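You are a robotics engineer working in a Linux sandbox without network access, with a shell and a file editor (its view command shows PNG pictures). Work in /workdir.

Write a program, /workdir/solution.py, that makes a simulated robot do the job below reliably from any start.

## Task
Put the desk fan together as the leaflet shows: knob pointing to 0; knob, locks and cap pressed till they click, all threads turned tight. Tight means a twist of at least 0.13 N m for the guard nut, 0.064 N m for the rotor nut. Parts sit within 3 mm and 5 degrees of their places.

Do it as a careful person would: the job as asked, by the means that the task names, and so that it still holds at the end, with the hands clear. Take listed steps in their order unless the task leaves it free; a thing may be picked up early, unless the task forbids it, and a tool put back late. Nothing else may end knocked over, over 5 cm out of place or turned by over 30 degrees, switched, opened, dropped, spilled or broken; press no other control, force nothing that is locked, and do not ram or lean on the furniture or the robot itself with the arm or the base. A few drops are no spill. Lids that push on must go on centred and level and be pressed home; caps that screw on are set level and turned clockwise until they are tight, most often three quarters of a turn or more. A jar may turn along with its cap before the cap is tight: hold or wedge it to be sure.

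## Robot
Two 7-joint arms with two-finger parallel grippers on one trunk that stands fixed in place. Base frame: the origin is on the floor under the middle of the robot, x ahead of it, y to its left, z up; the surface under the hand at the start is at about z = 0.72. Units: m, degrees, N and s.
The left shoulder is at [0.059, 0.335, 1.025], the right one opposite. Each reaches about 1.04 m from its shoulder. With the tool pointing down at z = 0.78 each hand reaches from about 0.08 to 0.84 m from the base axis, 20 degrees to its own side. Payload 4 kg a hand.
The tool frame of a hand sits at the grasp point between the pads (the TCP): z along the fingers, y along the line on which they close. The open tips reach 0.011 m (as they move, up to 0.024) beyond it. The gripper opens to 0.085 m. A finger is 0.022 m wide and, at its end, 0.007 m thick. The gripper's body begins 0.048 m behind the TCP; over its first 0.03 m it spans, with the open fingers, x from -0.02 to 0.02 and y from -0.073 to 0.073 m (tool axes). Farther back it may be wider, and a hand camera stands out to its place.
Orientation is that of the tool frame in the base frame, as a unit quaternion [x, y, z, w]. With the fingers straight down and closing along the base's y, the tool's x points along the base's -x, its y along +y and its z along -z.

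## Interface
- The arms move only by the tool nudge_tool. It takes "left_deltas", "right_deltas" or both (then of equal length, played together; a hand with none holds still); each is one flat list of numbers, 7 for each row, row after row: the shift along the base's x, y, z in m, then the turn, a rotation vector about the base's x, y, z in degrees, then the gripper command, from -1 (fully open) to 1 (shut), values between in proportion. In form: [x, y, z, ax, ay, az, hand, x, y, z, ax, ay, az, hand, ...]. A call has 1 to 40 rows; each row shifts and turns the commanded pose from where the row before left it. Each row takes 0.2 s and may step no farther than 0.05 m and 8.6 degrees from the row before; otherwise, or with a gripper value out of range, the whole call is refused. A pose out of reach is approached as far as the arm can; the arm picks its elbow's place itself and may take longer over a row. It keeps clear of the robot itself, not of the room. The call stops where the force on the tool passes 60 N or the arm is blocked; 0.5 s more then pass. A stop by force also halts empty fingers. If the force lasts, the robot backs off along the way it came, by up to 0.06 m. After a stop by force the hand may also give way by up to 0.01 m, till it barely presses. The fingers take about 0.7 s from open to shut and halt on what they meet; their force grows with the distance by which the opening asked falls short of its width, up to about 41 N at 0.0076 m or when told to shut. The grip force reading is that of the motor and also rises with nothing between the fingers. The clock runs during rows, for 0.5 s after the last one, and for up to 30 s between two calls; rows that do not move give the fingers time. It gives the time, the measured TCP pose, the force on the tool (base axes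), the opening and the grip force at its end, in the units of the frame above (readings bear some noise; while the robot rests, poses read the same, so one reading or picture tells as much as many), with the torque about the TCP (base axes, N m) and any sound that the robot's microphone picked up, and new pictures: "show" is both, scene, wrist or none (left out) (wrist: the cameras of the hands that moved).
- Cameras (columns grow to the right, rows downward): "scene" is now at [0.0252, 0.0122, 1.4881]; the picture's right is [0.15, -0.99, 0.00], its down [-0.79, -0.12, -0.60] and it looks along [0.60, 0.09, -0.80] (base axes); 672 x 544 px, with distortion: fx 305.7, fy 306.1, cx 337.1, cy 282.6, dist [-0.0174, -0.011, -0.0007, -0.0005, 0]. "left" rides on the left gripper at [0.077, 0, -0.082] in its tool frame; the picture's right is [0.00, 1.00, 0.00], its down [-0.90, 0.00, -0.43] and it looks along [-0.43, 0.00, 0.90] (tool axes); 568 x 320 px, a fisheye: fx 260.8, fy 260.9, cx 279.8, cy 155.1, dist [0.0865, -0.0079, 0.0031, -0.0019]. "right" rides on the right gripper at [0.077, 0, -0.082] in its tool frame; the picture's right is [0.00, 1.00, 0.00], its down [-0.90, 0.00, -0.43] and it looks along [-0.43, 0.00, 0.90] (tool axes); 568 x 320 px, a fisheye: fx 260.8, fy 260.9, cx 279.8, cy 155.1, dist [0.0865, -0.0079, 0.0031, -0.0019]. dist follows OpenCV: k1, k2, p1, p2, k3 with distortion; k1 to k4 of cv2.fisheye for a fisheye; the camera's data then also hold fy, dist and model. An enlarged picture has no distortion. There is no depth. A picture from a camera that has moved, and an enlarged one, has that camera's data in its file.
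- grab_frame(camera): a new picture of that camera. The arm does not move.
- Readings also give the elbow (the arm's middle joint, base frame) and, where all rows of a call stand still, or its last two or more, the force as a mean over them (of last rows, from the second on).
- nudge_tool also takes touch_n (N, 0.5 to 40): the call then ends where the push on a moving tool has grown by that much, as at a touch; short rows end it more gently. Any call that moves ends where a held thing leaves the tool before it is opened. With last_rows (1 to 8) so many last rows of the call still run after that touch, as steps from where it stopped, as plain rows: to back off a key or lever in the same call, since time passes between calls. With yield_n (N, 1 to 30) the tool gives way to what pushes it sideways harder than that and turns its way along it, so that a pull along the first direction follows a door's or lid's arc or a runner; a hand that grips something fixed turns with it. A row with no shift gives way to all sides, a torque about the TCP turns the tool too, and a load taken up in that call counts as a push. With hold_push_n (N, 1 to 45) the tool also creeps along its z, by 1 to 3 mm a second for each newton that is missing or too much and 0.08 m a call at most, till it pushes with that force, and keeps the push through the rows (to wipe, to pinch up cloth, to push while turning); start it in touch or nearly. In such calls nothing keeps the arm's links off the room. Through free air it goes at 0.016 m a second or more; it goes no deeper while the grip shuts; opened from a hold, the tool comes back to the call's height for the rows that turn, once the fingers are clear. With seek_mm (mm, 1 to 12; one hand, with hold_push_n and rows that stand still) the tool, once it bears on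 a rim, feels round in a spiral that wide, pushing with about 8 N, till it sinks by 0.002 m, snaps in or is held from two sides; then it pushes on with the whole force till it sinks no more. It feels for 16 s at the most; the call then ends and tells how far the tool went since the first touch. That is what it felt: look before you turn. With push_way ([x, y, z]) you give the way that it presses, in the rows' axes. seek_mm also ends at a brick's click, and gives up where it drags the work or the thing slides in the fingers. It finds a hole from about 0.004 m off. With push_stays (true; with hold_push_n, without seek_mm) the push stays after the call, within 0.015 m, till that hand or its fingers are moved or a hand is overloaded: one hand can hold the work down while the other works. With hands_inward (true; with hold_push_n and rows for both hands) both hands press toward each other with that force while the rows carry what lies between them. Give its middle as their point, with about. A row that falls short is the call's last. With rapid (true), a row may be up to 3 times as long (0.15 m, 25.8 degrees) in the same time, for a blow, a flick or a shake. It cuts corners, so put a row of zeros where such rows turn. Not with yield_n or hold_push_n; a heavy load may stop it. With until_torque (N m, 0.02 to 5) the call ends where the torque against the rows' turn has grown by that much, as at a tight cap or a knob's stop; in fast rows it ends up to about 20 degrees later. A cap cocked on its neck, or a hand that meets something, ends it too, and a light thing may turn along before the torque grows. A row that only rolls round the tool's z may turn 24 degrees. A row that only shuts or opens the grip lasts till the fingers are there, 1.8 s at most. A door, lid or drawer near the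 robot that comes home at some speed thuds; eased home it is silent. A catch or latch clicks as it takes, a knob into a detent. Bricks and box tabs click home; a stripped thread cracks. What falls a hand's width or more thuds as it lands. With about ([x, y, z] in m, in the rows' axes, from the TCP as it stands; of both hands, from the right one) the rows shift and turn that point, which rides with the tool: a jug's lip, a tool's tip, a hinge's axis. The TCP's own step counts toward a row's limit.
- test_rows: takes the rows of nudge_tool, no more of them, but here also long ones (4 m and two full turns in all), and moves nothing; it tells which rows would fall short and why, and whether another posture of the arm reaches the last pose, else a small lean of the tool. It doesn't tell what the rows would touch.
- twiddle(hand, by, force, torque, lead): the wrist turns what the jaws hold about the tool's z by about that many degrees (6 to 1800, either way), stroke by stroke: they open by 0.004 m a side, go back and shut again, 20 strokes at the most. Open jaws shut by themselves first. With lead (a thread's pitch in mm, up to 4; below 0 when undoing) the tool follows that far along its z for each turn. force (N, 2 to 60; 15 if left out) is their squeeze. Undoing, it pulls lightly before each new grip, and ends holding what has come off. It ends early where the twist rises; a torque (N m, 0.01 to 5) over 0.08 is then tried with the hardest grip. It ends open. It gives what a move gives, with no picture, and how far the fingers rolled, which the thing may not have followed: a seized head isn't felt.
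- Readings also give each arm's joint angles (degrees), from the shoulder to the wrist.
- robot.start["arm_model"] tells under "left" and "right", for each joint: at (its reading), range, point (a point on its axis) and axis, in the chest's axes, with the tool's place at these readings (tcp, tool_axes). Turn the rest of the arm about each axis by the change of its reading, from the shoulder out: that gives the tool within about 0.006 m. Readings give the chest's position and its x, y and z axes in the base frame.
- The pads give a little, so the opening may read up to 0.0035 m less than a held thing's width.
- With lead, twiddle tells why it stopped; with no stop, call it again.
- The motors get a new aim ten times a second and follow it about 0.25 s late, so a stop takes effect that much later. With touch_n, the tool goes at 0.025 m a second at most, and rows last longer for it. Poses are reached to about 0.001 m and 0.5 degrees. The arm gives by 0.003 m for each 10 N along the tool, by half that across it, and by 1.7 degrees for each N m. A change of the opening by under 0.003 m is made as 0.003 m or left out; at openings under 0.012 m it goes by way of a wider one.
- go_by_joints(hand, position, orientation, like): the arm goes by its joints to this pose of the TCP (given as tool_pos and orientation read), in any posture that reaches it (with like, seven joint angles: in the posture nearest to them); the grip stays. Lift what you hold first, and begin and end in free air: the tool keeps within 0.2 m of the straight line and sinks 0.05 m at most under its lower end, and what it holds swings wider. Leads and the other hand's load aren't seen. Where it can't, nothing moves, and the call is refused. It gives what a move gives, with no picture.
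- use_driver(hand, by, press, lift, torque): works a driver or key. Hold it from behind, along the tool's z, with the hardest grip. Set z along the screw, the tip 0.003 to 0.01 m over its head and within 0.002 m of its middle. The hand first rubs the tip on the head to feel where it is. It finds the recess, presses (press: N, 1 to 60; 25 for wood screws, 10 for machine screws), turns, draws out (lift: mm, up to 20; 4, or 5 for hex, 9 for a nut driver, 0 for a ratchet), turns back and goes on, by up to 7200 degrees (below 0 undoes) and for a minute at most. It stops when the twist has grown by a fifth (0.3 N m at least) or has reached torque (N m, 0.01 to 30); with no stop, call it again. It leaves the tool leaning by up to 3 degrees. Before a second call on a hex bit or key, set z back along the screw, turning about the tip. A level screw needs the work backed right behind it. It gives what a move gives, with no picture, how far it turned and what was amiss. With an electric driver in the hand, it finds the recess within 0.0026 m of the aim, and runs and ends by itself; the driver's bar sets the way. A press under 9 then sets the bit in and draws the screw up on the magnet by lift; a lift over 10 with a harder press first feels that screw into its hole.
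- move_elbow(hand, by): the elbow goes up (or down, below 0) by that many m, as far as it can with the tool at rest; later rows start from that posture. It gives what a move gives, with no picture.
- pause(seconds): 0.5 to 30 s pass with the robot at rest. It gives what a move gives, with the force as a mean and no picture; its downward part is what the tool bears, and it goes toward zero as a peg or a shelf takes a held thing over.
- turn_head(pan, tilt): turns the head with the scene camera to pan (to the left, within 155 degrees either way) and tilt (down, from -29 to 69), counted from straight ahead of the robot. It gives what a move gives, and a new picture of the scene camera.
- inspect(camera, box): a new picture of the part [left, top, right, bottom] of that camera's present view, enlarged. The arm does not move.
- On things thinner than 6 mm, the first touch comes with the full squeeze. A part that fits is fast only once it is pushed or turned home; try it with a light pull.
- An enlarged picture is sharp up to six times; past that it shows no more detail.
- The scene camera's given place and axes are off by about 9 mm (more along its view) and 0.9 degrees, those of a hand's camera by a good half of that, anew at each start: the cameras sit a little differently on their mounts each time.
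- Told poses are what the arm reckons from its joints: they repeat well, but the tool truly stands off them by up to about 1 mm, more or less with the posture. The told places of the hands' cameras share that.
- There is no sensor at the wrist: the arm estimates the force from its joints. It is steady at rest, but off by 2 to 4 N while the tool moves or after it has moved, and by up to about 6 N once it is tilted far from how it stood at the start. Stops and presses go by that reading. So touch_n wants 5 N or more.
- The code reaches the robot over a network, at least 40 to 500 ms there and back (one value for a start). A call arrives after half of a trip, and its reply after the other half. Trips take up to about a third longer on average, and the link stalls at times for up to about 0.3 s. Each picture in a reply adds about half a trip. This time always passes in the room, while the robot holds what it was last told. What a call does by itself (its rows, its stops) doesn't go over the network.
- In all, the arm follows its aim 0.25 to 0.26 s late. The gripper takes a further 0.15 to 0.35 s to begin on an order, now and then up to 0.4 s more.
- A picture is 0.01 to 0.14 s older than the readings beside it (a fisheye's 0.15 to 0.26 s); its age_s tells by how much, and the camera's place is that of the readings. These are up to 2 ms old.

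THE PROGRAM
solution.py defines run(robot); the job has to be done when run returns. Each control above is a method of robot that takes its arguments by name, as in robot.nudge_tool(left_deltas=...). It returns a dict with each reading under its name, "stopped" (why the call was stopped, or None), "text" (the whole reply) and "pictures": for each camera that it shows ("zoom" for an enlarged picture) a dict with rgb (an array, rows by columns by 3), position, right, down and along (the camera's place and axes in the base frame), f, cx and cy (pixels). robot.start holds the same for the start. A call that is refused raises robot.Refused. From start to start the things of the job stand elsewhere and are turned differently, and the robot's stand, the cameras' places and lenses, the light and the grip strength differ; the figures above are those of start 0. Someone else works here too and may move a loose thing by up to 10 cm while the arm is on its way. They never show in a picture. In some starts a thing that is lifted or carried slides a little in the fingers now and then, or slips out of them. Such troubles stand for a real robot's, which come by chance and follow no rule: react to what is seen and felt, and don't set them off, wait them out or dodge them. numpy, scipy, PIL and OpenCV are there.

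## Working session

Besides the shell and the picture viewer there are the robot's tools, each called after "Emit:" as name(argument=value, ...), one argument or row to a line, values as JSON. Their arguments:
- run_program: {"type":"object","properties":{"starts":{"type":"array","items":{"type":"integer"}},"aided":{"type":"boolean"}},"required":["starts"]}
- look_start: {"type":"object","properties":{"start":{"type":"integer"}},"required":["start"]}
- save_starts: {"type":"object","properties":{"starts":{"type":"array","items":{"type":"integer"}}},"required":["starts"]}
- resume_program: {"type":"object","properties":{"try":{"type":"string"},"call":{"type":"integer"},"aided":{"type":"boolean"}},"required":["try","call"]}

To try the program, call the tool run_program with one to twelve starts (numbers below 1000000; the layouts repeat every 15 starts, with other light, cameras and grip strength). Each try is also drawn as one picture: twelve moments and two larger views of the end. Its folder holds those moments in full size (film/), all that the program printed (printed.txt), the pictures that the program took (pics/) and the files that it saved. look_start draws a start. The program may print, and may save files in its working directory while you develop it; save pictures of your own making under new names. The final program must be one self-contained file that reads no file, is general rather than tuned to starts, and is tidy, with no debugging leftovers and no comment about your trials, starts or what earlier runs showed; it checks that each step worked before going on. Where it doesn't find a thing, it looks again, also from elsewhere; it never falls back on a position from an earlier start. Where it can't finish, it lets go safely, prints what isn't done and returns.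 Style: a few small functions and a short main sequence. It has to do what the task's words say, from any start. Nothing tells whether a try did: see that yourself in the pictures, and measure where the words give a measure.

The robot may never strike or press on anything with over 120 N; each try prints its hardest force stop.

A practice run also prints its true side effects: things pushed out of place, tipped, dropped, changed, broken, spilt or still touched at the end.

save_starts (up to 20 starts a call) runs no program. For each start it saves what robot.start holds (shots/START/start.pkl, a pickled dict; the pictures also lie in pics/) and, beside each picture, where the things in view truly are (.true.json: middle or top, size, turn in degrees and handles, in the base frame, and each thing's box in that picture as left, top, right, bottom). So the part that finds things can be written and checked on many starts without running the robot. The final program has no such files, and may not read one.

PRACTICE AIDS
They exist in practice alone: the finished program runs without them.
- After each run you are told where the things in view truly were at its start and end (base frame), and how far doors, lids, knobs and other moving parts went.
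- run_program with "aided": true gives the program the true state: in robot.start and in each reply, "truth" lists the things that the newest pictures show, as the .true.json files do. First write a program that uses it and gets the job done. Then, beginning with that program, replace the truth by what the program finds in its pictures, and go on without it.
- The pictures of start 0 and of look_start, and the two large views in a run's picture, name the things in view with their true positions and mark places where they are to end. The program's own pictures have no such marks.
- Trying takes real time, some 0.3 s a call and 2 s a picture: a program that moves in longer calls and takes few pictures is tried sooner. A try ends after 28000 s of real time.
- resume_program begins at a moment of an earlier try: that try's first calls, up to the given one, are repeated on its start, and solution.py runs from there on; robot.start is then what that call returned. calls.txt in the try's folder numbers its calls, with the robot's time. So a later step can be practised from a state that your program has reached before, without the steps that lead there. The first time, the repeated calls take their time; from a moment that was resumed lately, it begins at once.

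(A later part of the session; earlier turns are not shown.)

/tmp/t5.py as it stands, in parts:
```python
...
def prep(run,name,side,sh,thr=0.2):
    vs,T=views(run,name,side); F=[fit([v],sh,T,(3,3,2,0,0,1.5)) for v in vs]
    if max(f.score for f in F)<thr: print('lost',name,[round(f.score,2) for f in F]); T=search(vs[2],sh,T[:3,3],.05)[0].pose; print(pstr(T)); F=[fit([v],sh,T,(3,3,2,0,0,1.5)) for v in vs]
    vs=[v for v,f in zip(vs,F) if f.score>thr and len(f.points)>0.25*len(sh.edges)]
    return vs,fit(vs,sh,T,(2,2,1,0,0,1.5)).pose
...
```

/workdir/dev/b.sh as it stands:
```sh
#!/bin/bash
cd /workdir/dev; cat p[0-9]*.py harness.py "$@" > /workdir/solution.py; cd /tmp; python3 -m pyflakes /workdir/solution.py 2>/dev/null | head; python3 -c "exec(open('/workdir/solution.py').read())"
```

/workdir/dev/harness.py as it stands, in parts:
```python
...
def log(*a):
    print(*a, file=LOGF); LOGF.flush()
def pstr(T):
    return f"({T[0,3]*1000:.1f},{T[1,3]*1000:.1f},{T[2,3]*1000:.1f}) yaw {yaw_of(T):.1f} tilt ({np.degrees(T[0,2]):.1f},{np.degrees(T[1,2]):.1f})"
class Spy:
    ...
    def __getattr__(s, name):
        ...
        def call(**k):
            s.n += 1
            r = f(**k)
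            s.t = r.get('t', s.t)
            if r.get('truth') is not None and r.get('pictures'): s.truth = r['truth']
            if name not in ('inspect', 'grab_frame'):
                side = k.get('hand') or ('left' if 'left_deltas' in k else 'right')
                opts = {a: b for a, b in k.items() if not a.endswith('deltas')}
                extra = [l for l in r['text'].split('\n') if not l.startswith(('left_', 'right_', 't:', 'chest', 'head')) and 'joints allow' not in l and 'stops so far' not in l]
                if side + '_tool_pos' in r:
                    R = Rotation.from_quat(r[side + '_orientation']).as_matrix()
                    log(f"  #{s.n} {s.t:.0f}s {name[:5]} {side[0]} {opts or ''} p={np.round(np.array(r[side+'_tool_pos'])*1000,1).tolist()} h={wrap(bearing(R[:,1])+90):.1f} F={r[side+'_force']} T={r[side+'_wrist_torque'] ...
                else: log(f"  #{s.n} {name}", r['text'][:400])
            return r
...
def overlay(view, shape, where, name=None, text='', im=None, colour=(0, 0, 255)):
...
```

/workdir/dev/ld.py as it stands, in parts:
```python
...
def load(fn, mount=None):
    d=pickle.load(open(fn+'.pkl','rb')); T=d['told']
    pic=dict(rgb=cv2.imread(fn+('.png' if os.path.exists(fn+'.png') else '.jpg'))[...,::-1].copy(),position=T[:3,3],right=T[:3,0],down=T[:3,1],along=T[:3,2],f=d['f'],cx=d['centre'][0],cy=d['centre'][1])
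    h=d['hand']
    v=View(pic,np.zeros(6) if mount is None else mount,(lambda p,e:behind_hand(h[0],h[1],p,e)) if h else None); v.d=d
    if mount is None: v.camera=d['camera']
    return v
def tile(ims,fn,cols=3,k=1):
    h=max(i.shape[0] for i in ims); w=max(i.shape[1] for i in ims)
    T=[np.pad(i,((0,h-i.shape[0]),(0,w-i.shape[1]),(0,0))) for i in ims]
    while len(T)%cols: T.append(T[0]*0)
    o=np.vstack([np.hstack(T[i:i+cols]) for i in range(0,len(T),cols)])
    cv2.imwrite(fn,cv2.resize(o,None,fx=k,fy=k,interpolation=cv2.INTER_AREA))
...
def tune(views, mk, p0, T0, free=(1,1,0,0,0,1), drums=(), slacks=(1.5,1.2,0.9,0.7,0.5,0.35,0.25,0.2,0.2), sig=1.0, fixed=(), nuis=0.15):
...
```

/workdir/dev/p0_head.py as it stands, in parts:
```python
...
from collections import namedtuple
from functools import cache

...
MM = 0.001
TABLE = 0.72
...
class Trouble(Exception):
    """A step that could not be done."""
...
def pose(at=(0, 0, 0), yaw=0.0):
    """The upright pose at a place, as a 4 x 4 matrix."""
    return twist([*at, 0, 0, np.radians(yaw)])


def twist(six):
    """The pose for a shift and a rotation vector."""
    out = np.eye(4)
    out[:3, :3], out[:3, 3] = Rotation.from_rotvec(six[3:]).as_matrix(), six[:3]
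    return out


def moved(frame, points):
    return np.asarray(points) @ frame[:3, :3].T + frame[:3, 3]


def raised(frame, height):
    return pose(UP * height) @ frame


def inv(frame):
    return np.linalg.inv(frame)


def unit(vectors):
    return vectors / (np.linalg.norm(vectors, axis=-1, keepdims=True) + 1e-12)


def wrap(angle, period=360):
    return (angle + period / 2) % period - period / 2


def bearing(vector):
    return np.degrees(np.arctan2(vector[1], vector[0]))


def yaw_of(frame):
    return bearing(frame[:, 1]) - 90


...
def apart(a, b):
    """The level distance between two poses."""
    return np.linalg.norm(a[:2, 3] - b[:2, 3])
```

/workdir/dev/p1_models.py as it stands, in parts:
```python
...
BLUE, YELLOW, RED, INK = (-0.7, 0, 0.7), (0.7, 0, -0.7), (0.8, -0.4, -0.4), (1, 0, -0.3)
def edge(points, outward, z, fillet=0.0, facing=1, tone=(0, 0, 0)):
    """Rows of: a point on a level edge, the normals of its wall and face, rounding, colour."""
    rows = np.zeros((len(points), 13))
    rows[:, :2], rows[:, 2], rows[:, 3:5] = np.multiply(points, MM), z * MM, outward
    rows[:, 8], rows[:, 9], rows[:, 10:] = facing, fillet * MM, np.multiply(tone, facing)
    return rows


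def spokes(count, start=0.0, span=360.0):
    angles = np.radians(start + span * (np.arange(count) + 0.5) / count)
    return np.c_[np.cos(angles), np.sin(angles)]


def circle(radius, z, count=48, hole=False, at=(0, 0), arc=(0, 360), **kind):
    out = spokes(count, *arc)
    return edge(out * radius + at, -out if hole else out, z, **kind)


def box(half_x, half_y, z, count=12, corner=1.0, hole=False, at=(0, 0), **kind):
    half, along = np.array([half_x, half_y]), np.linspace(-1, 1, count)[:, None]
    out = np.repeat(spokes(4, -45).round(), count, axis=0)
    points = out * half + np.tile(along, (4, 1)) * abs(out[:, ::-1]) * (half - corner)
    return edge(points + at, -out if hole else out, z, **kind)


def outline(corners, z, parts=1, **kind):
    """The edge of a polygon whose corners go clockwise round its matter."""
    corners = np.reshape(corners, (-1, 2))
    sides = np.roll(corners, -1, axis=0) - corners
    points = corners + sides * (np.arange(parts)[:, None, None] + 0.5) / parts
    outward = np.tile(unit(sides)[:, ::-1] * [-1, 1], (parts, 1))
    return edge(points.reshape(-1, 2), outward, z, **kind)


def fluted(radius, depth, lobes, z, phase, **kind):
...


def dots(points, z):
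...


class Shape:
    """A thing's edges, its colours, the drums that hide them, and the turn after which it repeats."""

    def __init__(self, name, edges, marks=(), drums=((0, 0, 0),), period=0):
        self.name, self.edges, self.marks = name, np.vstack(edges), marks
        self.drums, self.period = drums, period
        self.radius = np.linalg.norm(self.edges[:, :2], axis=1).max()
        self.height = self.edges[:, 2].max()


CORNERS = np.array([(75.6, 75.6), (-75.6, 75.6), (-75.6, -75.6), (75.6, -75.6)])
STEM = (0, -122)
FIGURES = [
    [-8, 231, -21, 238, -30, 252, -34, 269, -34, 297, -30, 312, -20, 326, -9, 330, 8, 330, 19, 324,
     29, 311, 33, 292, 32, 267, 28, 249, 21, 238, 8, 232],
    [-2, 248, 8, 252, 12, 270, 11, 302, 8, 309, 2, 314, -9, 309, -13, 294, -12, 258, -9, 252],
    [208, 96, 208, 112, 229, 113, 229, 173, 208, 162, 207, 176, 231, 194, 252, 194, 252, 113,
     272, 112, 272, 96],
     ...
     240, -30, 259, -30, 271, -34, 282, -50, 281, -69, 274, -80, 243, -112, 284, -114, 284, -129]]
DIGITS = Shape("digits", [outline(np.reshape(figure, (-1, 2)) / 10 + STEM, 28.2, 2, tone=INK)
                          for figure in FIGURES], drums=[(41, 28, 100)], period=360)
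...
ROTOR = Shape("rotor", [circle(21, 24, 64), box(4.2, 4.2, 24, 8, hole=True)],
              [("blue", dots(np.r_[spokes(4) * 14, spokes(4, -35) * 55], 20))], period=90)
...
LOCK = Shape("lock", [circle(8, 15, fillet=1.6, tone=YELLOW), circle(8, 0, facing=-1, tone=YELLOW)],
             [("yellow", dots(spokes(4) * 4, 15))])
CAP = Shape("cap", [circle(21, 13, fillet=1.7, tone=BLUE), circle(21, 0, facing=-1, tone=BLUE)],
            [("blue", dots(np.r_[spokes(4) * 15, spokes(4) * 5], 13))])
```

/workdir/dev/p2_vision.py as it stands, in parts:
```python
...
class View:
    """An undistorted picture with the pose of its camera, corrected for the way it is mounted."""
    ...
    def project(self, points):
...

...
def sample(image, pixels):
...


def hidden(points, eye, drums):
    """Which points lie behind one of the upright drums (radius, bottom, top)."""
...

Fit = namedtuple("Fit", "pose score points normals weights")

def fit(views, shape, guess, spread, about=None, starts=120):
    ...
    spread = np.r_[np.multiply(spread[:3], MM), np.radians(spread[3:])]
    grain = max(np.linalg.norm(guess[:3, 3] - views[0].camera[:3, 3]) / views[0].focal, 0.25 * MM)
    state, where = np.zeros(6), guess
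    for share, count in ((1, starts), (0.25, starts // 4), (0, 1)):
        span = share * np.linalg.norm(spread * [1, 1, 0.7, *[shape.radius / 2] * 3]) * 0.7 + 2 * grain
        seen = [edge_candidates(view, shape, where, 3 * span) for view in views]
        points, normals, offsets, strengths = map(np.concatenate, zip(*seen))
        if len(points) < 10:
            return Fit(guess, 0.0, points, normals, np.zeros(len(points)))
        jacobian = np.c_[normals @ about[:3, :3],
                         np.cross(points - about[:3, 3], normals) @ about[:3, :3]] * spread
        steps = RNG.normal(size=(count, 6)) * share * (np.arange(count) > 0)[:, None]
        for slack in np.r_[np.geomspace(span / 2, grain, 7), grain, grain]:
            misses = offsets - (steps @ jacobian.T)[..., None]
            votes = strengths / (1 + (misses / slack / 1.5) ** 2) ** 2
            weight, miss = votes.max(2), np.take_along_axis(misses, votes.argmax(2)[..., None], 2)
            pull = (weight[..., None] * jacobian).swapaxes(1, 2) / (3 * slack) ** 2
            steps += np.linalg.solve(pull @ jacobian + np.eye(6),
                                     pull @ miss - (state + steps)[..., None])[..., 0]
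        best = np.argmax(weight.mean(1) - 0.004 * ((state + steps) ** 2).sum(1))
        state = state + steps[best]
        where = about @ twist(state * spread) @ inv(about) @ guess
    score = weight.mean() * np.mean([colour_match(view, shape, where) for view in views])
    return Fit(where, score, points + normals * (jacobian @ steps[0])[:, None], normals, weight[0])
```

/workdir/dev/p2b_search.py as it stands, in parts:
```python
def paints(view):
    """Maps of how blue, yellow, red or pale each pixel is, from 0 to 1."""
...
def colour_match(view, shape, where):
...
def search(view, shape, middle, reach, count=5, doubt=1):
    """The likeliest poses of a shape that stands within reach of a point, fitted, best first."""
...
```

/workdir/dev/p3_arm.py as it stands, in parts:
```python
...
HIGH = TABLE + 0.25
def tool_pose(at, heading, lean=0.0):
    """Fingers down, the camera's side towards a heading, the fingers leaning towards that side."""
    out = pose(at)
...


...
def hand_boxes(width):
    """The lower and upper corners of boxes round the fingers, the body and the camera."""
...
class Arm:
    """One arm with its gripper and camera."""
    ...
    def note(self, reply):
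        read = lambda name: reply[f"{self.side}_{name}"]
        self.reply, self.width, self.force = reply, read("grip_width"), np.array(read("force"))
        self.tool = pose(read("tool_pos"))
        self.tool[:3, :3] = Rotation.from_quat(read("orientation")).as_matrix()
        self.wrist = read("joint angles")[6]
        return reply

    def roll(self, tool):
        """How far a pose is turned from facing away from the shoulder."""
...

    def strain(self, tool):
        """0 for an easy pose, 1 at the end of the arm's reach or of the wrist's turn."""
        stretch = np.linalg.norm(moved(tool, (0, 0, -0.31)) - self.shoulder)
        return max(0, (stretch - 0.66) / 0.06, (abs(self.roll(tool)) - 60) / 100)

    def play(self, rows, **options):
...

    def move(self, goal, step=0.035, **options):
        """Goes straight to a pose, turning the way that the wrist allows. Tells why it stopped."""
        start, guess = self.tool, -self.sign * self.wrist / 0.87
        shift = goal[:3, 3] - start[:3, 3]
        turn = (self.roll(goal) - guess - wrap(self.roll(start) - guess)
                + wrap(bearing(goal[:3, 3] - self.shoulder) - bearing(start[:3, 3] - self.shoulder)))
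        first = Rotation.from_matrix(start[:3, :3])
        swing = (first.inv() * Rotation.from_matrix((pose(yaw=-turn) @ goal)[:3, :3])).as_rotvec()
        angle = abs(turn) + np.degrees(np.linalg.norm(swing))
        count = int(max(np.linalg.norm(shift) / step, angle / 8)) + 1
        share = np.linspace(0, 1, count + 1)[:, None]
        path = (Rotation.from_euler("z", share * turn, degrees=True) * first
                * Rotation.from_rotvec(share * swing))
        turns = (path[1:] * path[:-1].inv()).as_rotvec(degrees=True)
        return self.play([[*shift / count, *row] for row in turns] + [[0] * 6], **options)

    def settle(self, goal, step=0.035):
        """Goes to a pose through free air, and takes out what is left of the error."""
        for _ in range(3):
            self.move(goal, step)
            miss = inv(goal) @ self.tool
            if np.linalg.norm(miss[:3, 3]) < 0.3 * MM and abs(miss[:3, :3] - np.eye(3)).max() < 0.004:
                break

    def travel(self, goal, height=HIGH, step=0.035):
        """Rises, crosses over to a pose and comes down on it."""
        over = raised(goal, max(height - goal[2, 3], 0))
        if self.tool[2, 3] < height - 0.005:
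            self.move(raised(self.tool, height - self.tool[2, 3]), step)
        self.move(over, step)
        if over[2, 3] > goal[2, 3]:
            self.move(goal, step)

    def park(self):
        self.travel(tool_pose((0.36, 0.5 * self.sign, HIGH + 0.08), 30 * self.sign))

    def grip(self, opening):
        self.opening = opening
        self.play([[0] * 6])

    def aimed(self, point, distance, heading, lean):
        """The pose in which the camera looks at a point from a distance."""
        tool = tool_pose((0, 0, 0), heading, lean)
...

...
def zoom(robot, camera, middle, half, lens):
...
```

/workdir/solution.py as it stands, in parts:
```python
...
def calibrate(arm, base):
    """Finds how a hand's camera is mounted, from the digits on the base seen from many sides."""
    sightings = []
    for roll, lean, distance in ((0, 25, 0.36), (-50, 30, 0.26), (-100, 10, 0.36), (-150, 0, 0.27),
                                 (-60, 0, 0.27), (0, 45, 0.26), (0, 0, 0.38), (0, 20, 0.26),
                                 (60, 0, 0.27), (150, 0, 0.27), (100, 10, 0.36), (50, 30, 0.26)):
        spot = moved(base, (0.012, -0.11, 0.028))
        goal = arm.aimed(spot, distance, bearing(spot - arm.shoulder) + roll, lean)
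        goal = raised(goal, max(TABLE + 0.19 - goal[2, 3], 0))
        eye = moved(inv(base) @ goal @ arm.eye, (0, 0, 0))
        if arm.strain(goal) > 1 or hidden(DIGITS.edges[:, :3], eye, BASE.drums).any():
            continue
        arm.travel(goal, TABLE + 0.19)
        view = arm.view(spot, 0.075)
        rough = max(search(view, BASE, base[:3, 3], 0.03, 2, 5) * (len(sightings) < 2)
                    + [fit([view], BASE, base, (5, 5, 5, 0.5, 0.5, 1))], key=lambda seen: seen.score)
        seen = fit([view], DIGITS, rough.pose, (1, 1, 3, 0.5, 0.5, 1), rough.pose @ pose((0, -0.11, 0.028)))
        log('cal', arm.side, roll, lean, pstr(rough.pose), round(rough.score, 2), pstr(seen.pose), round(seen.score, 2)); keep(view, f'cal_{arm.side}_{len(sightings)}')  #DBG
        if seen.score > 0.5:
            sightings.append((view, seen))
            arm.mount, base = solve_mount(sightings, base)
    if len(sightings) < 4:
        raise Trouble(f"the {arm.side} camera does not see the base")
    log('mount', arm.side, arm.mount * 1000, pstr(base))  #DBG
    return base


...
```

```bash
cat > /tmp/t6.py <<'E'
__name__='x'
exec(open('/tmp/t5.py').read())
vs,T=prep('012_start18','fan rotor','left',ROTOR); T[2,3]=.7258
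v=vs[3]; g=np.stack(np.meshgrid(np.arange(-90,90,.25),np.arange(-90,90,.25)),-1)
M=sample(v.paints['blue'],v.project(moved(T,np.dstack([g,np.full(g.shape[:2],12)])*MM)))>.5
M[np.linalg.norm(g,axis=2)<24]=0
cs=cv2.findContours(M.astype(np.uint8),0,1)[0]; cs=[c for c in cs if len(c)>200]
c=max(cs,key=lambda c:c[:,0,0].mean()); P=cv2.approxPolyDP(c,3,True)[:,0]*.25-90
print(P.tolist())
P=P[np.linalg.norm(P,axis=1)>0]
area=np.sum(P[:,0]*np.roll(P[:,1],-1)-P[:,1]*np.roll(P[:,0],-1))
if area>0: P=P[::-1]
n=len(P); p0={}
for i,q in enumerate(P): p0.update({f'x{i}':q[0],f'y{i}':q[1],f'z{i}':12+0.0*q[1]})
def mk(**k):
    Q=np.array([[k[f'{a}{i}'] for a in 'xyz'] for i in range(n)]); out=[circle(20.8,24.8,64,fillet=1),box(4.18,4.18,24.8,8,hole=True)]
    for a in range(0,360,90):
        R=moved(pose(yaw=a),Q); z=(R[:,2]+(np.roll(R[:,2],-1)-R[:,2])*(np.arange(4)[:,None]+.5)/4).ravel()
        e=outline(R[:,:2],z,4,tone=BLUE); out.append(e[keepm])
    return out
e=outline(P,0,4); keepm=np.linalg.norm(e[:,:2],axis=1)>0.027
sh,T,F=tune(vs,mk,p0,T,(1,1,1,0,0,1),slacks=(5,5,4,4,3,3,2,1.5,1,.7,.5,.4),sig=4,nuis=.4,drums=[(21,0,25)])
tile([overlay(v,sh,T) for v in vs[:6]],'/tmp/a.png',3,.8)
for run in ('012_start18','012_start39'):
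    def mk(r,z,rb): return [circle(r,z,48),circle(rb,0,48,facing=-1,tone=YELLOW)]
    vs,T=prep(run,'guard lock','right',LOCK,.2); tune(vs,mk,dict(r=7.2,z=15,rb=7.8),T,(1,1,1,0,0,0),nuis=.4)
    def mk(r,z,rb): return [circle(r,z,48),circle(rb,0,48,facing=-1,tone=BLUE)]
    vs,T=prep(run,'centre cap','right',CAP,.2); tune(vs,mk,dict(r=20,z=12.5,rb=20.8),T,(1,1,1,0,0,0),nuis=.4)
    def mk(hx,hy,z,ix,iy,zi): return [box(hx,hy,z,30,20),box(ix,iy,zi,30,20,hole=True)]
E
python3 /tmp/t6.py | tr -d "'"
```

```text
[[23.25, -7.5], [24.0, 3.25], [22.5, 8.75], [37.0, 21.5], [55.5, 44.75], [62.5, 46.0], [70.5, 42.75], [74.5, 35.75], [77.25, 26.75], [80.0, 10.25], [79.25, -6.0], [72.25, -14.75], [64.25, -19.75], [57.25, -19.75], [44.25, -16.0]]
(690.6,277.0,725.6) yaw -45.1 tilt (0.0,0.0) {x0: 23.48, y0: -6.91, z0: 4.98, x1: 24.0, y1: 3.25, z1: 12.0, x2: 23.13, y2: 8.13, z2: 15.36, x3: 36.96, y3: 22.3, z3: 17.27, x4: 52.76, y4: 44.43, z4: 18.37, x5: 59.86, y5: 46.25, z5: 17.24, x6: 69.57, y6: 43.03, z6: 15.23, x7: 74.17, y7: 34.64, z7: 13.41, x8: 78.35, y8: 23.86, z8: 11.2, x9: 81.24, y9: 10.73, z9: 8.53, x10: 81.84, y10: -4.53, z10: 5.53, x11: 74.02, y11: -15.49, z11: 3.44, x12: 66.48, y12: -19.84, z12: 2.49, x13: 59.11, y13: -19.48, z13: 2.49, x14: 47.77, y14: -16.41, z14: 2.91} score 0.85 8 nuis 0.65
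(676.9,-283.7,723.5) yaw -214.0 tilt (0.0,0.0) {r: 7.37, z: 14.9, rb: 7.57} score 0.64 8 nuis 0.43
(725.9,-308.8,723.5) yaw -90.0 tilt (0.0,0.0) {r: 19.97, z: 12.72, rb: 20.26} score 0.63 8 nuis 0.46
(609.3,-191.0,724.1) yaw -93.0 tilt (0.0,0.0) {r: 7.39, z: 14.06, rb: 7.9} score 0.55 8 nuis 0.47
(706.3,-357.6,723.0) yaw -144.0 tilt (0.0,0.0) {r: 20.17, z: 13.02, rb: 20.55} score 0.69 8 nuis 0.57
```

View /tmp/a.png

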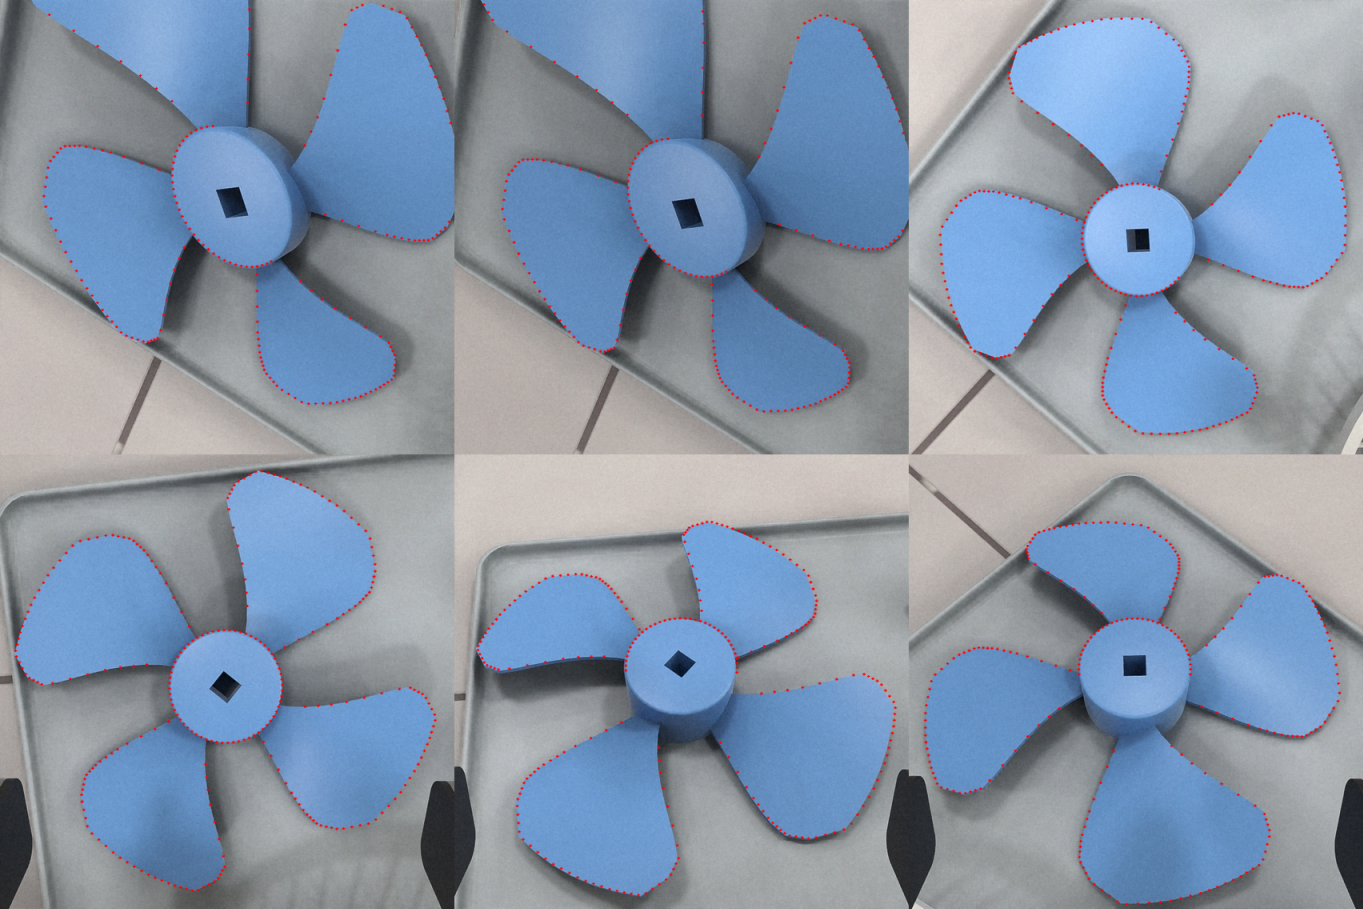

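```bash
cd /workdir/dev; python3 - <<'E'
import numpy as np
P=np.array([(24,-7,6),(23,8,15.4),(31,15,16.6),(41,27,17.6),(52.8,44.4,18.4),(59.9,46.2,17.2),(69.6,43,15.2),(78.3,23.9,11.2),(81.2,10.7,8.5),(81.8,-4.5,5.5),(74,-15.5,3.4),(66.5,-19.8,2.5),(59.1,-19.5,2.5),(47.8,-16.4,2.9)])
a=np.radians(-1.4); R=np.array([[np.cos(a),-np.sin(a),0],[np.sin(a),np.cos(a),0],[0,0,1]]); P=P@R.T+[0,0,.5]
print([tuple(float(x) for x in r) for r in P.round(1)])
s=open('p1_models.py').read()
s=s.replace('''    """The edge of a polygon whose corners go clockwise round its matter."""
    corners = np.reshape(corners, (-1, 2))
    sides = np.roll(corners, -1, axis=0) - corners
    points = corners + sides * (np.arange(parts)[:, None, None] + 0.5) / parts
    outward = np.tile(unit(sides)[:, ::-1] * [-1, 1], (parts, 1))
    return edge(points.reshape(-1, 2), outward, z, **kind)
''','''    """The edge of a polygon whose corners go clockwise round its matter."""
    corners = np.c_[corners, z * np.ones(len(corners))]
    sides = np.roll(corners, -1, axis=0) - corners
    points = np.vstack([corners + sides * (part + 0.5) / parts for part in range(parts)])
    outward = np.tile(unit(sides[:, :2])[:, ::-1] * [-1, 1], (parts, 1))
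    return edge(points[:, :2], outward, points[:, 2], **kind)
''')
s=s[:s.index('class Shape:')]+'''class Shape:
    """A thing's edges, its colours, the drums that hide them, and the turn after which it repeats."""

    def __init__(self, name, edges, marks=(), drums=((0, 0, 0),), period=0):
        self.name, self.edges, self.marks = name, np.vstack(edges), marks
        self.drums, self.period = drums, period
        self.radius = np.linalg.norm(self.edges[:, :2], axis=1).max()
        self.height = self.edges[:, 2].max()
        self.hull = np.vstack([self.edges[:, :3]] + [dots(spokes(16) * radius, z) for radius, *ends
                                                     in drums for z in np.linspace(*ends, 3)])


CORNERS = spokes(4) * 107
'''+s[s.index('STEM = '):s.index('DIGITS = ')]+'''BLADE = np.array([
    (23.8, -7.6, 6.5), (23.2, 7.4, 15.9), (31.4, 14.2, 17.1), (41.6, 26, 18.1), (53.9, 43.1, 18.9),
    (61, 44.7, 17.7), (70.6, 41.3, 15.7), (78.9, 22, 11.7), (81.4, 8.7, 9), (81.7, -6.5, 6),
    (73.6, -17.3, 3.9), (66, -21.4, 3), (58.6, -20.9, 3), (47.4, -17.6, 3.4)])

DIGITS = Shape("digits", [outline(np.reshape(figure, (-1, 2)) / 10 + STEM, 28.2, 2, tone=INK)
                          for figure in FIGURES], drums=[(41, 28, 100)], period=360)
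SHAFT = Shape("shaft", [circle(11.5, 115, 32), circle(7, 122.3, 24), box(3.7, 3.7, 147.2, 5, 1),
                        circle(2.4, 156, 12)], drums=[(7, 115, 122), (4, 122, 147), (2.8, 147, 156)])
BASE = Shape(
    "base", [box(74.8, 109.8, 28, 24, 32, at=(0, -40), fillet=4, tone=BLUE),
             box(74.8, 109.8, 0, 24, 32, at=(0, -40), fillet=3, facing=-1, tone=BLUE),
             circle(40.9, 100, 64, fillet=2.2), box(15.8, 15.8, 104.4, 10, 2), DIGITS.edges[::2],
             SHAFT.edges[::2]],
    [("blue", dots(spokes(12) * (62, 90) + (0, -40), 28)), ("pale", dots(spokes(8) * 30, 100))],
    [(41, 28, 100), (12, 100, 114), *SHAFT.drums], 360)
TRAY = Shape("tray", [box(119.5, 194.5, 12, 50, 12), box(117, 192, 12, 50, 12, hole=True)],
             period=180)
REAR_GUARD = Shape(
    "rear guard", [circle(97, 44, 96), circle(92, 44, 96, hole=True), circle(97, 32, facing=-1),
                   circle(35.8, 4.6), box(16.2, 16.2, 4.6, 12, 2, hole=True),
                   *[circle(8.9, 43.5, 16, at=at, arc=(bearing(at) - 90, 180)) for at in CORNERS],
                   *[circle(1.8, 58, 6, at=at) for at in CORNERS]],
    [("pale", dots(spokes(12) * 94.5, 44))], period=90)
FRONT_GUARD = Shape(
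    "front guard", [circle(96.8, 9.2, 96, tone=BLUE, fillet=0.01),
                    circle(96.8, 0, 96, tone=BLUE, facing=-1),
                    circle(25.9, 42.2, fillet=1.5), circle(12, 49, 32),
                    *[circle(3.1, 5.2, 10, at=at, hole=True) for at in CORNERS],
                    *[circle(9.3, 5.2, 20, at=at, arc=(bearing(at) - 110, 220), tone=BLUE, fillet=0.01)
                      for at in CORNERS]],
    [("pale", dots(spokes(6) * 16, 42))], [(26, 28, 42), (13, 42, 48.5)], 90)
ROTOR = Shape(
    "rotor", [circle(20.9, 25.3, 64, fillet=1), box(4.2, 4.2, 25.3, 8, hole=True),
              *[outline(moved(pose(yaw=yaw), BLADE)[:, :2], BLADE[:, 2], 3, tone=BLUE)
                for yaw in range(0, 360, 90)]],
    [("blue", dots(np.r_[spokes(4) * 14, spokes(4, -35) * 55], 15))], [(21, 0, 25)], 90)
GUARD_NUT = Shape(
    "guard nut", [fluted(23.4, 2.3, 12, 14, 15), circle(13.35, 14, hole=True),
                  circle(23.9, 1.3, facing=-1, tone=BLUE)],
    [("blue", dots(spokes(8) * 17.5, 14))], period=30)
ROTOR_NUT = Shape("rotor nut", [fluted(13.1, 1.8, 8, 16, 22.5), circle(14, 0.5, facing=-1)],
                  [("pale", dots(spokes(8) * 7, 16))], period=45)
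KNOB = Shape(
    "knob", [fluted(13.45, 0.6, 18, 15.9, 10)[::2], circle(14.1, 0, facing=-1),
             box(1.2, 4.95, 16.5, 10, 0.4, at=(0, 6.9), tone=RED)],
    [("red", dots([(0, 4), (0, 7), (0, 10)], 16.5)), ("pale", dots(spokes(5, 135, 270) * 8, 16))],
    period=360)
LOCK = Shape("lock", [circle(7.4, 14.6, 32), circle(7.8, 14, 24, fillet=0.01, tone=YELLOW),
                      circle(7.8, 0, facing=-1, tone=YELLOW)], [("yellow", dots(spokes(4) * 4, 15))])
CAP = Shape("cap", [circle(20.1, 12.8, 32), circle(20.6, 12, 24, fillet=0.01, tone=BLUE),
                    circle(20.6, 0, facing=-1, tone=BLUE)],
            [("blue", dots(np.r_[spokes(4) * 15, spokes(4) * 5], 13))])
PIN = Shape("pin", [circle(1.8, 8.8, 16), circle(9.3, 0, 32, arc=(-65, 220), tone=BLUE, fillet=0.01),
                    circle(96.8, 4, 24, at=-CORNERS[0], arc=(22, 46), tone=BLUE, fillet=0.01)],
            drums=[(3, 0, 8)])
'''
open('p1_models.py','w').write(s)

s=open('p2_vision.py').read()
s=s.replace('"pose score points normals weights"','"pose score"').replace("return Fit(guess, 0.0, points, normals, np.zeros(len(points)))","return Fit(guess, 0.0)")
i=s.index("    score = weight.mean()")
s=s[:i]+'''    return Fit(where, weight.mean() * np.mean([colour_match(view, shape, where) for view in views]))
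'''
open('p2_vision.py','w').write(s)

s=open('p3_arm.py').read()
s=s.replace('''        self.wrist = read("joint angles")[6]
''','')
s=s.replace('''        stretch = np.linalg.norm(moved(tool, (0, 0, -0.31)) - self.shoulder)
        return max(0, (stretch - 0.66) / 0.06, (abs(self.roll(tool)) - 60) / 100)
''','''        wrist = moved(tool, (0, 0, -0.31)) - self.shoulder
        stretch = np.linalg.norm(wrist)
        bend = np.degrees(np.arccos(wrist @ tool[:3, 2] / stretch)) - np.interp(
            stretch, (0.3, 0.5, 0.68, 0.735), (86, 56, 26, 0))
        return max(0, (stretch - 0.66) / 0.06, (0.38 - stretch) / 0.08, (bend - 85) / 22,
                   (abs(self.roll(tool)) - 60) / 90)
''').replace("at the end of the arm's reach or of the wrist's turn.","near the end of the arm's reach or of a joint's range.")
i=s.index("    def move("); j=s.index("    def settle(")
s=s[:i]+'''    def path(self, start, goal, step):
        """Poses along the straight way between two, turning the way that the wrist allows."""
        shift = goal[:3, 3] - start[:3, 3]
        turn = self.roll(goal) - self.roll(start) + wrap(
            bearing(goal[:3, 3] - self.shoulder) - bearing(start[:3, 3] - self.shoulder))
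        swing = Rotation.from_matrix((inv(start) @ pose(yaw=-turn) @ goal)[:3, :3]).as_rotvec()
        angle = abs(turn) + np.degrees(np.linalg.norm(swing))
        count = int(max(np.linalg.norm(shift) / step, angle / 8)) + 1
        return [pose(start[:3, 3] + share * shift, share * turn) @ pose(-start[:3, 3]) @ start
                @ twist([0, 0, 0, *share * swing]) for share in np.linspace(0, 1, count + 1)]

    def move(self, goal, step=0.035, **options):
        """Goes straight to a pose, by steps of that length. Tells why it stopped, if it did."""
        path = self.path(self.tool, goal, step)
        rows = [[*(b - a)[:3, 3], *Rotation.from_matrix((b @ inv(a))[:3, :3]).as_rotvec(degrees=True)]
                for a, b in zip(path, path[1:])]
        return self.play(rows + [[0] * 6], **options)

'''+s[j:]
i=s.index("    def travel("); j=s.index("    def grip(")
s=s[:i]+'''    def travel(self, goal, height=HIGH, step=0.035):
        """Rises, crosses over to a pose and comes down on it."""
        if self.tool[2, 3] < height - 0.005:
            self.move(raised(self.tool, height - self.tool[2, 3]), step)
        if goal[2, 3] < height - 0.005:
            self.move(raised(goal, height - goal[2, 3]), step)
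        self.move(goal, step)

    def park(self):
        """Goes aside, and there puts the elbow back where it is of most use."""
        aside = tool_pose((0.38, 0.5 * self.sign, HIGH + 0.07), 30 * self.sign)
        if apart(self.tool, aside) > 0.02:
            self.travel(aside)
            self.note(self.robot.go_by_joints(
                hand=self.side, position=aside[:3, 3].tolist(), like=[-10, 10, -25, 100, 5, 70, 0],
                orientation=Rotation.from_matrix(aside[:3, :3]).as_quat().tolist()))

'''+s[j:]
open('p3_arm.py','w').write(s)
s=open('harness.py').read()
s=s.replace('''g={r[side+'_grasp_force']}",''','''g={r[side+'_grasp_force']} q={np.round(r[side+'_joint angles']).astype(int).tolist()}".replace(', ', ','),''')
open('harness.py','w').write(s)
E
cat > p4_calib.py <<'E'


# ---------------------------------------------------------------- calibration

SPOT = pose((0.012, -0.11, 0.028))


def solve_mount(sightings, base):
    """The camera's mount and the base's pose that best explain where its digits were seen."""
    def misses(values):
        where = base @ SPOT @ twist([*values[6:8], 0, 0, 0, values[8]])
        errors = [inv(where) @ told @ twist(values[:6]) @ seen for told, seen in sightings]
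        return np.r_[values[:6] / np.repeat([0.006, 0.01], 3),
                     np.ravel([[*error[:3, 3] / (0.4 * MM), yaw_of(error) / 0.15] for error in errors])]

    values = least_squares(misses, np.zeros(9), x_scale=MM).x
    return values[:6], base @ SPOT @ twist([*values[6:8], 0, 0, 0, values[8]]) @ inv(SPOT)


def calibrate(arm, base):
    """Finds how a hand's camera is mounted, from the digits on the base seen from many sides."""
    sightings = []
    for roll, lean, distance, aside in (
            (0, 25, 0.34, 0), (-45, 25, 0.27, 0.09), (-80, 5, 0.27, -0.09), (-135, 0, 0.28, 0),
            (0, 5, 0.27, -0.1), (0, 30, 0.27, 0.1), (0, 20, 0.27, -0.1), (135, 0, 0.28, 0),
            (80, 5, 0.27, 0.09), (45, 25, 0.27, -0.09)):
        spot = (base @ SPOT)[:3, 3]
        goal = arm.aimed(spot, distance, bearing(spot - arm.shoulder) + roll, lean) @ pose((0, aside, 0))
        goal = raised(goal, max(TABLE + 0.19 - goal[2, 3], 0))
        eye = (inv(base) @ goal @ arm.eye)[:3, 3]
        if arm.strain(goal) > 1 or hidden(DIGITS.edges[:, :3], eye, BASE.drums).mean() > 0.3:
            continue
        arm.move(goal)
        view = arm.view(spot, 0.075 if sightings else 0.14)
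        rough = (fit([view], BASE, base, (6, 6, 6, 0.5, 0.5, 1.5), base @ SPOT) if sightings
                 else search(view, BASE, base[:3, 3], 0.06, doubt=6)[0])
        seen = fit([view], DIGITS, rough.pose, (1, 1, 3, 0.5, 0.5, 1), rough.pose @ SPOT)
        if seen.score > 0.5:
            sightings.append((view.told, inv(view.camera) @ seen.pose @ SPOT))
            arm.mount, base = solve_mount(sightings, base)
    if len(sightings) < 3:
        raise Trouble(f"the {arm.side} camera does not see the base")
    log('mount', arm.side, len(sightings), arm.mount * 1000, pstr(base), np.round([(inv(base @ SPOT) @ t @ twist(arm.mount) @ s)[:3, 3] * 1000 for t, s in sightings], 1).tolist())  #DBG
    return base
E
cat > p5_bench.py <<'E'


# ---------------------------------------------------------------- the bench

PARTS = (REAR_GUARD, FRONT_GUARD, ROTOR, GUARD_NUT, CAP, KNOB, ROTOR_NUT, LOCK, LOCK, LOCK, LOCK)
AREAS = [np.array([0.6, y, TABLE]) for y in (0.02, 0.36, -0.32)]


class Thing:
    def __init__(self, shape, where):
        self.shape, self.pose = shape, where


def gap_to_boxes(frame, boxes, points):
    local = moved(inv(frame), points)[:, None]
    return np.maximum(boxes[:, 0] - local, local - boxes[:, 1]).max(2).min(initial=1)


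class Bench:
    """What is known of the table: the fan so far, the trays and the loose parts."""

    def __init__(self, robot):
        self.robot, self.arms = robot, [Arm(robot, "left"), Arm(robot, "right")]
        self.base, self.trays, self.loose, self.mounted = None, [], [], []
        self.scene_mount = np.zeros(6)

    def take(self, arm):
        """Gives an arm the room: the other goes aside."""
        for other in self.arms:
            if other is not arm:
                other.park()
        return arm

    def nearest(self, where):
        return min(self.arms, key=lambda arm: np.linalg.norm(where[:3, 3] - arm.shoulder))

    def scene_views(self):
        self.take(None)
        lens = self.robot.turn_head(pan=0, tilt=50)["pictures"]["scene"]
        whole = View(lens, self.scene_mount)
        return [View(zoom(self.robot, "scene", whole.project(area), 0.27 * lens["f"]
                          / np.linalg.norm(area - lens["position"]), lens), self.scene_mount)
                for area in AREAS]

    def floor(self, point):
        """The height of what lies under a point: the table, or the floor of a tray."""
        inside = [(abs(moved(inv(tray), point))[:2] < (0.118, 0.193)).all() for tray in self.trays]
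        return TABLE + 0.004 * any(inside)

    def obstacles(self, skip=None):
        things = [(TRAY, tray) for tray in self.trays] + [(BASE, self.base)]
        things += [(shape, self.base @ seat) for shape, seat in self.mounted]
        things += [(thing.shape, thing.pose) for thing in self.loose if thing is not skip]
        return np.vstack([moved(where, shape.hull) for shape, where in things])

    def room(self, tool, width, points):
        """The hand's least distance from some points, the table and what stands behind the trays."""
        boxes = hand_boxes(width)
        corners = moved(tool, np.array([list(product(*box.T)) for box in boxes]))
        height = corners[..., 2] - TABLE
        back = max(moved(tray, TRAY.hull)[:, 0].max() for tray in self.trays) + 0.025
        behind = (back + 0.2 * height - corners[..., 0])[height < 0.28].min(initial=1)
        near = points[np.linalg.norm(points - tool[:3, 3], axis=1) < 0.2]
        return min(gap_to_boxes(tool, boxes, near), behind, height[6:].min() - 0.015)

    def free(self, find, shape):
        """Whether a find is clear of the fan and of the parts that are known."""
        inside = (abs(moved(inv(self.base), find.pose[:3, 3])[:2] - (0, -0.04)) < (0.08, 0.115)).all()
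        return not inside and all(
            apart(find.pose, thing.pose) > max(shape.radius, 0.75 * thing.shape.radius) + 0.005
            for thing in self.loose)

    def sight(self, view, shape, point, reach):
        """Where a picture shows a loose part of some shape near a point, the surest first."""
        point = np.r_[point[:2], TABLE + 0.003]
        finds = []
        for find in search(view, shape, point, reach, 8):
            eye, at = view.camera[:3, 3], find.pose[:3, 3]
            drop = (at - eye) * (self.floor(at) - at[2]) / (at - eye)[2]
            finds.append(fit([view], shape, pose(drop) @ find.pose, (1, 1, 0.7, 0, 0, 1), starts=20))
        return sorted((find for find in finds if self.free(find, shape)), key=lambda find: -find.score)

    def survey(self):
        """Finds the base, calibrates all cameras on it, and finds the trays and the parts."""
        views = self.scene_views()
        best = lambda finds: max(finds, key=lambda find: find.score)
        _, view, found = max(((find.score, view, find) for view, area in zip(views, AREAS)
                              for find in search(view, BASE, area, 0.26, doubt=10)), key=lambda x: x[0])
        self.base = pose([*found.pose[:2, 3], TABLE], yaw_of(found.pose))
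        for arm in self.arms:
            self.base = calibrate(self.take(arm), self.base)
        seen = fit([view], BASE, found.pose, (2, 2, 8, 0, 0, 1))
        shift = self.base[:3, 3] - seen.pose[:3, 3]
        self.scene_mount[:3] = shift @ view.told[:3, :3]
        for view in views:
            view.camera = view.told @ twist(self.scene_mount)
        self.trays = [best(search(view, TRAY, area, 0.15, doubt=2)).pose
                      for view, area in zip(views[1:], AREAS[1:])]
        finds = {shape: [find for view, area in zip(views, AREAS)
                         for find in self.sight(view, shape, area, 0.26)] for shape in set(PARTS)}
        for shape in PARTS:
            left = [find for find in finds[shape] if self.free(find, shape)]
            if left:
                self.loose.append(Thing(shape, best(left).pose))
                log('survey', shape.name, pstr(best(left).pose), sorted([round(float(f.score), 2) for f in left])[::-1][:5])  #DBG
        log('trays', *map(pstr, self.trays), 'scene', self.scene_mount * 1000)  #DBG
E
sed -i 's/^from functools import cache/from functools import cache\nfrom itertools import product/' p0_head.py
cat >> harness.py <<'E'
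SEQ = [0]
_fit, _search = fit, search
QUIET = [0]
def fit(views, shape, guess, spread, about=None, starts=120):
    f = _fit(views, shape, guess, spread, about, starts)
    if not QUIET[0] and starts == 120 and SPY:
        SEQ[0] += 1
        n = f'f{SPY[0].n:04d}_{SEQ[0]%100:02d}_{shape.name.replace(" ", "")}'
        d = inv(guess) @ f.pose
        log(f'fit {n} {f.score:.2f} {pstr(f.pose)} moved {np.round((f.pose-guess)[:3,3]*1000,1).tolist()} {yaw_of(d):.1f}')
        cv2.imwrite(n + '.jpg', overlay(views[-1], shape, f.pose, text=f'{f.score:.2f}'))
    return f
SPY = []
_view = Arm.view
def _v(s, point, radius):
    v = _view(s, point, radius)
    if SPY:
        h = [c.cell_contents for c in v.blocked.__closure__]
        pickle.dump(dict(told=v.told, camera=v.camera, f=v.focal, centre=v.centre, hand=h), open(f'v{SPY[0].n:04d}.pkl', 'wb')); cv2.imwrite(f'v{SPY[0].n:04d}.png', v.rgb[..., ::-1])
    return v
Arm.view = _v
SHAPES = {k: v for k, v in list(globals().items()) if isinstance(v, Shape)}
def save_state(b, tag):
    nm = lambda sh: [k for k, v in SHAPES.items() if v is sh][0]
    d = {k: v for k, v in b.__dict__.items() if k not in ('robot', 'arms', 'loose', 'mounted')}
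    d['loose'] = [(nm(t.shape), t.pose) for t in b.loose]; d['mounted'] = [(nm(s), T) for s, T in b.mounted]
    d['arms'] = [{k: v for k, v in a.__dict__.items() if k not in ('robot', 'reply', 'load')} for a in b.arms]; d['n'] = b.robot.n
    pickle.dump(d, open(f'state_{tag}.pkl', 'wb')); log(f'=== {tag} call {b.robot.n} t={b.robot.t:.0f}')
def load_state(robot, fn):
    d = pickle.load(open(fn, 'rb')); b = Bench.__new__(Bench); spy = Spy(robot, d.pop('n')); SPY.append(spy)
    arms = []
    for x in d['arms']:
        a = Arm.__new__(Arm); a.__dict__.update(x); a.robot = spy; a.load = None; arms.append(a)
    b.__dict__.update(d); b.robot, b.arms = spy, arms
    b.loose = [Thing(SHAPES[k], T) for k, T in d['loose']]; b.mounted = [(SHAPES[k], T) for k, T in d['mounted']]
    return b
E
cat > e8.py <<'E'
def run(robot):
    robot = Spy(robot); SPY.append(robot)
    b = Bench(robot); b.survey(); save_state(b, 'survey')
E
./b.sh e8.py; sed -i "s/^for _f in .*/for _f in sorted(glob.glob('\/workdir\/dev\/p[0-9]*.py'))+['\/workdir\/dev\/harness.py']: exec(open(_f).read())/" ld.py
```

```text
[(23.8, -7.6, 6.5), (23.2, 7.4, 15.9), (31.4, 14.2, 17.1), (41.6, 26.0, 18.1), (53.9, 43.1, 18.9), (61.0, 44.7, 17.7), (70.6, 41.3, 15.7), (78.9, 22.0, 11.7), (81.4, 8.7, 9.0), (81.7, -6.5, 6.0), (73.6, -17.3, 3.9), (66.0, -21.4, 3.0), (58.6, -20.9, 3.0), (47.4, -17.6, 3.4)]
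```

Emit:
run_program(
  starts=[20,27],
)

```text
start 20: the program ran to its end; ended at 106 s after 47 calls; force stops 0; side effects: none; picture: runs/013_start20/film.png
truly, at the start (base frame, m): desk fan base middle [0.585, 0.096, 0.798], turned -32.0 degrees; rear fan guard middle [0.552, 0.37, 0.753], turned -90.0 degrees; fan rotor middle [0.75, 0.405, 0.737], turned -45.0 degrees; front fan guard middle [0.552, -0.17, 0.748], turned -90.0 degrees; speed knob middle [0.771, -0.071, 0.732], turned -45.0 degrees; guard nut middle [0.705, 0.282, 0.731], turned -90.0 degrees; rotor nut middle [0.78, 0.282, 0.732], turned -90.0 degrees; guard lock middle [0.673, -0.093, 0.731], turned -166.0 degrees; guard lock middle [0.756, -0.3, 0.727], turned -129.0 degrees; guard lock middle [0.615, -0.304, 0.727], turned 111.0 degrees; guard lock middle [0.718, -0.133, 0.731], turned -70.0 degrees; centre cap middle [0.796, -0.242, 0.73], turned 153.0 degrees; guard draining tray middle [0.64, -0.17, 0.726], turned -90.0 degrees; rotor draining tray middle [0.64, 0.37, 0.726], turned -90.0 degrees
truly, at the end (base frame, m): desk fan base middle [0.585, 0.096, 0.798], turned -32.0 degrees; rear fan guard middle [0.552, 0.37, 0.753], turned -90.0 degrees; fan rotor middle [0.75, 0.405, 0.737], turned -45.0 degrees; front fan guard middle [0.552, -0.17, 0.748], turned -90.0 degrees; speed knob middle [0.771, -0.071, 0.732], turned -45.0 degrees; guard nut middle [0.705, 0.282, 0.731], turned -90.0 degrees; rotor nut middle [0.78, 0.282, 0.732], turned -90.0 degrees; guard lock middle [0.673, -0.093, 0.731], turned -166.0 degrees; guard lock middle [0.756, -0.3, 0.727], turned -129.0 degrees; guard lock middle [0.615, -0.304, 0.727], turned 111.0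 degrees; guard lock middle [0.718, -0.133, 0.731], turned -70.0 degrees; centre cap middle [0.796, -0.242, 0.73], turned 153.0 degrees; guard draining tray middle [0.64, -0.17, 0.726], turned -90.0 degrees; rotor draining tray middle [0.64, 0.37, 0.726], turned -90.0 degrees

start 27: the program ran to its end; ended at 73 s after 37 calls; force stops 0; side effects: none; picture: runs/013_start27/film.png
truly, at the start (base frame, m): desk fan base middle [0.591, 0.096, 0.798], turned 113.0 degrees; rear fan guard middle [0.531, 0.374, 0.753], turned -91.0 degrees; fan rotor middle [0.729, 0.407, 0.737], turned -46.0 degrees; front fan guard middle [0.552, -0.17, 0.748], turned -90.0 degrees; speed knob middle [0.693, -0.078, 0.732], turned 127.0 degrees; guard nut middle [0.683, 0.285, 0.731], turned -91.0 degrees; rotor nut middle [0.758, 0.284, 0.732], turned -91.0 degrees; guard lock middle [0.737, -0.088, 0.731], turned -148.0 degrees; guard lock middle [0.737, -0.135, 0.731], turned 133.0 degrees; guard lock middle [0.759, -0.168, 0.731], turned -84.0 degrees; guard lock middle [0.724, -0.275, 0.731], turned -67.0 degrees; centre cap middle [0.731, -0.214, 0.73], turned 170.0 degrees; rotor draining tray middle [0.619, 0.374, 0.726], turned -91.0 degrees; guard draining tray middle [0.64, -0.17, 0.726], turned -90.0 degrees
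truly, at the end (base frame, m): desk fan base middle [0.591, 0.096, 0.798], turned 113.0 degrees; rear fan guard middle [0.531, 0.374, 0.753], turned -91.0 degrees; fan rotor middle [0.729, 0.407, 0.737], turned -46.0 degrees; front fan guard middle [0.552, -0.17, 0.748], turned -90.0 degrees; speed knob middle [0.693, -0.078, 0.732], turned 127.0 degrees; guard nut middle [0.683, 0.285, 0.731], turned -91.0 degrees; rotor nut middle [0.758, 0.284, 0.732], turned -91.0 degrees; guard lock middle [0.737, -0.088, 0.731], turned -148.0 degrees; guard lock middle [0.737, -0.135, 0.731], turned 133.0 degrees; guard lock middle [0.759, -0.168, 0.731], turned -84.0 degrees; guard lock middle [0.724, -0.275, 0.731], turned -67.0 degrees; centre cap middle [0.731, -0.214, 0.73], turned 170.0 degrees; rotor draining tray middle [0.619, 0.374, 0.726], turned -91.0 degrees; guard draining tray middle [0.64, -0.17, 0.726], turned -90.0 degrees
```

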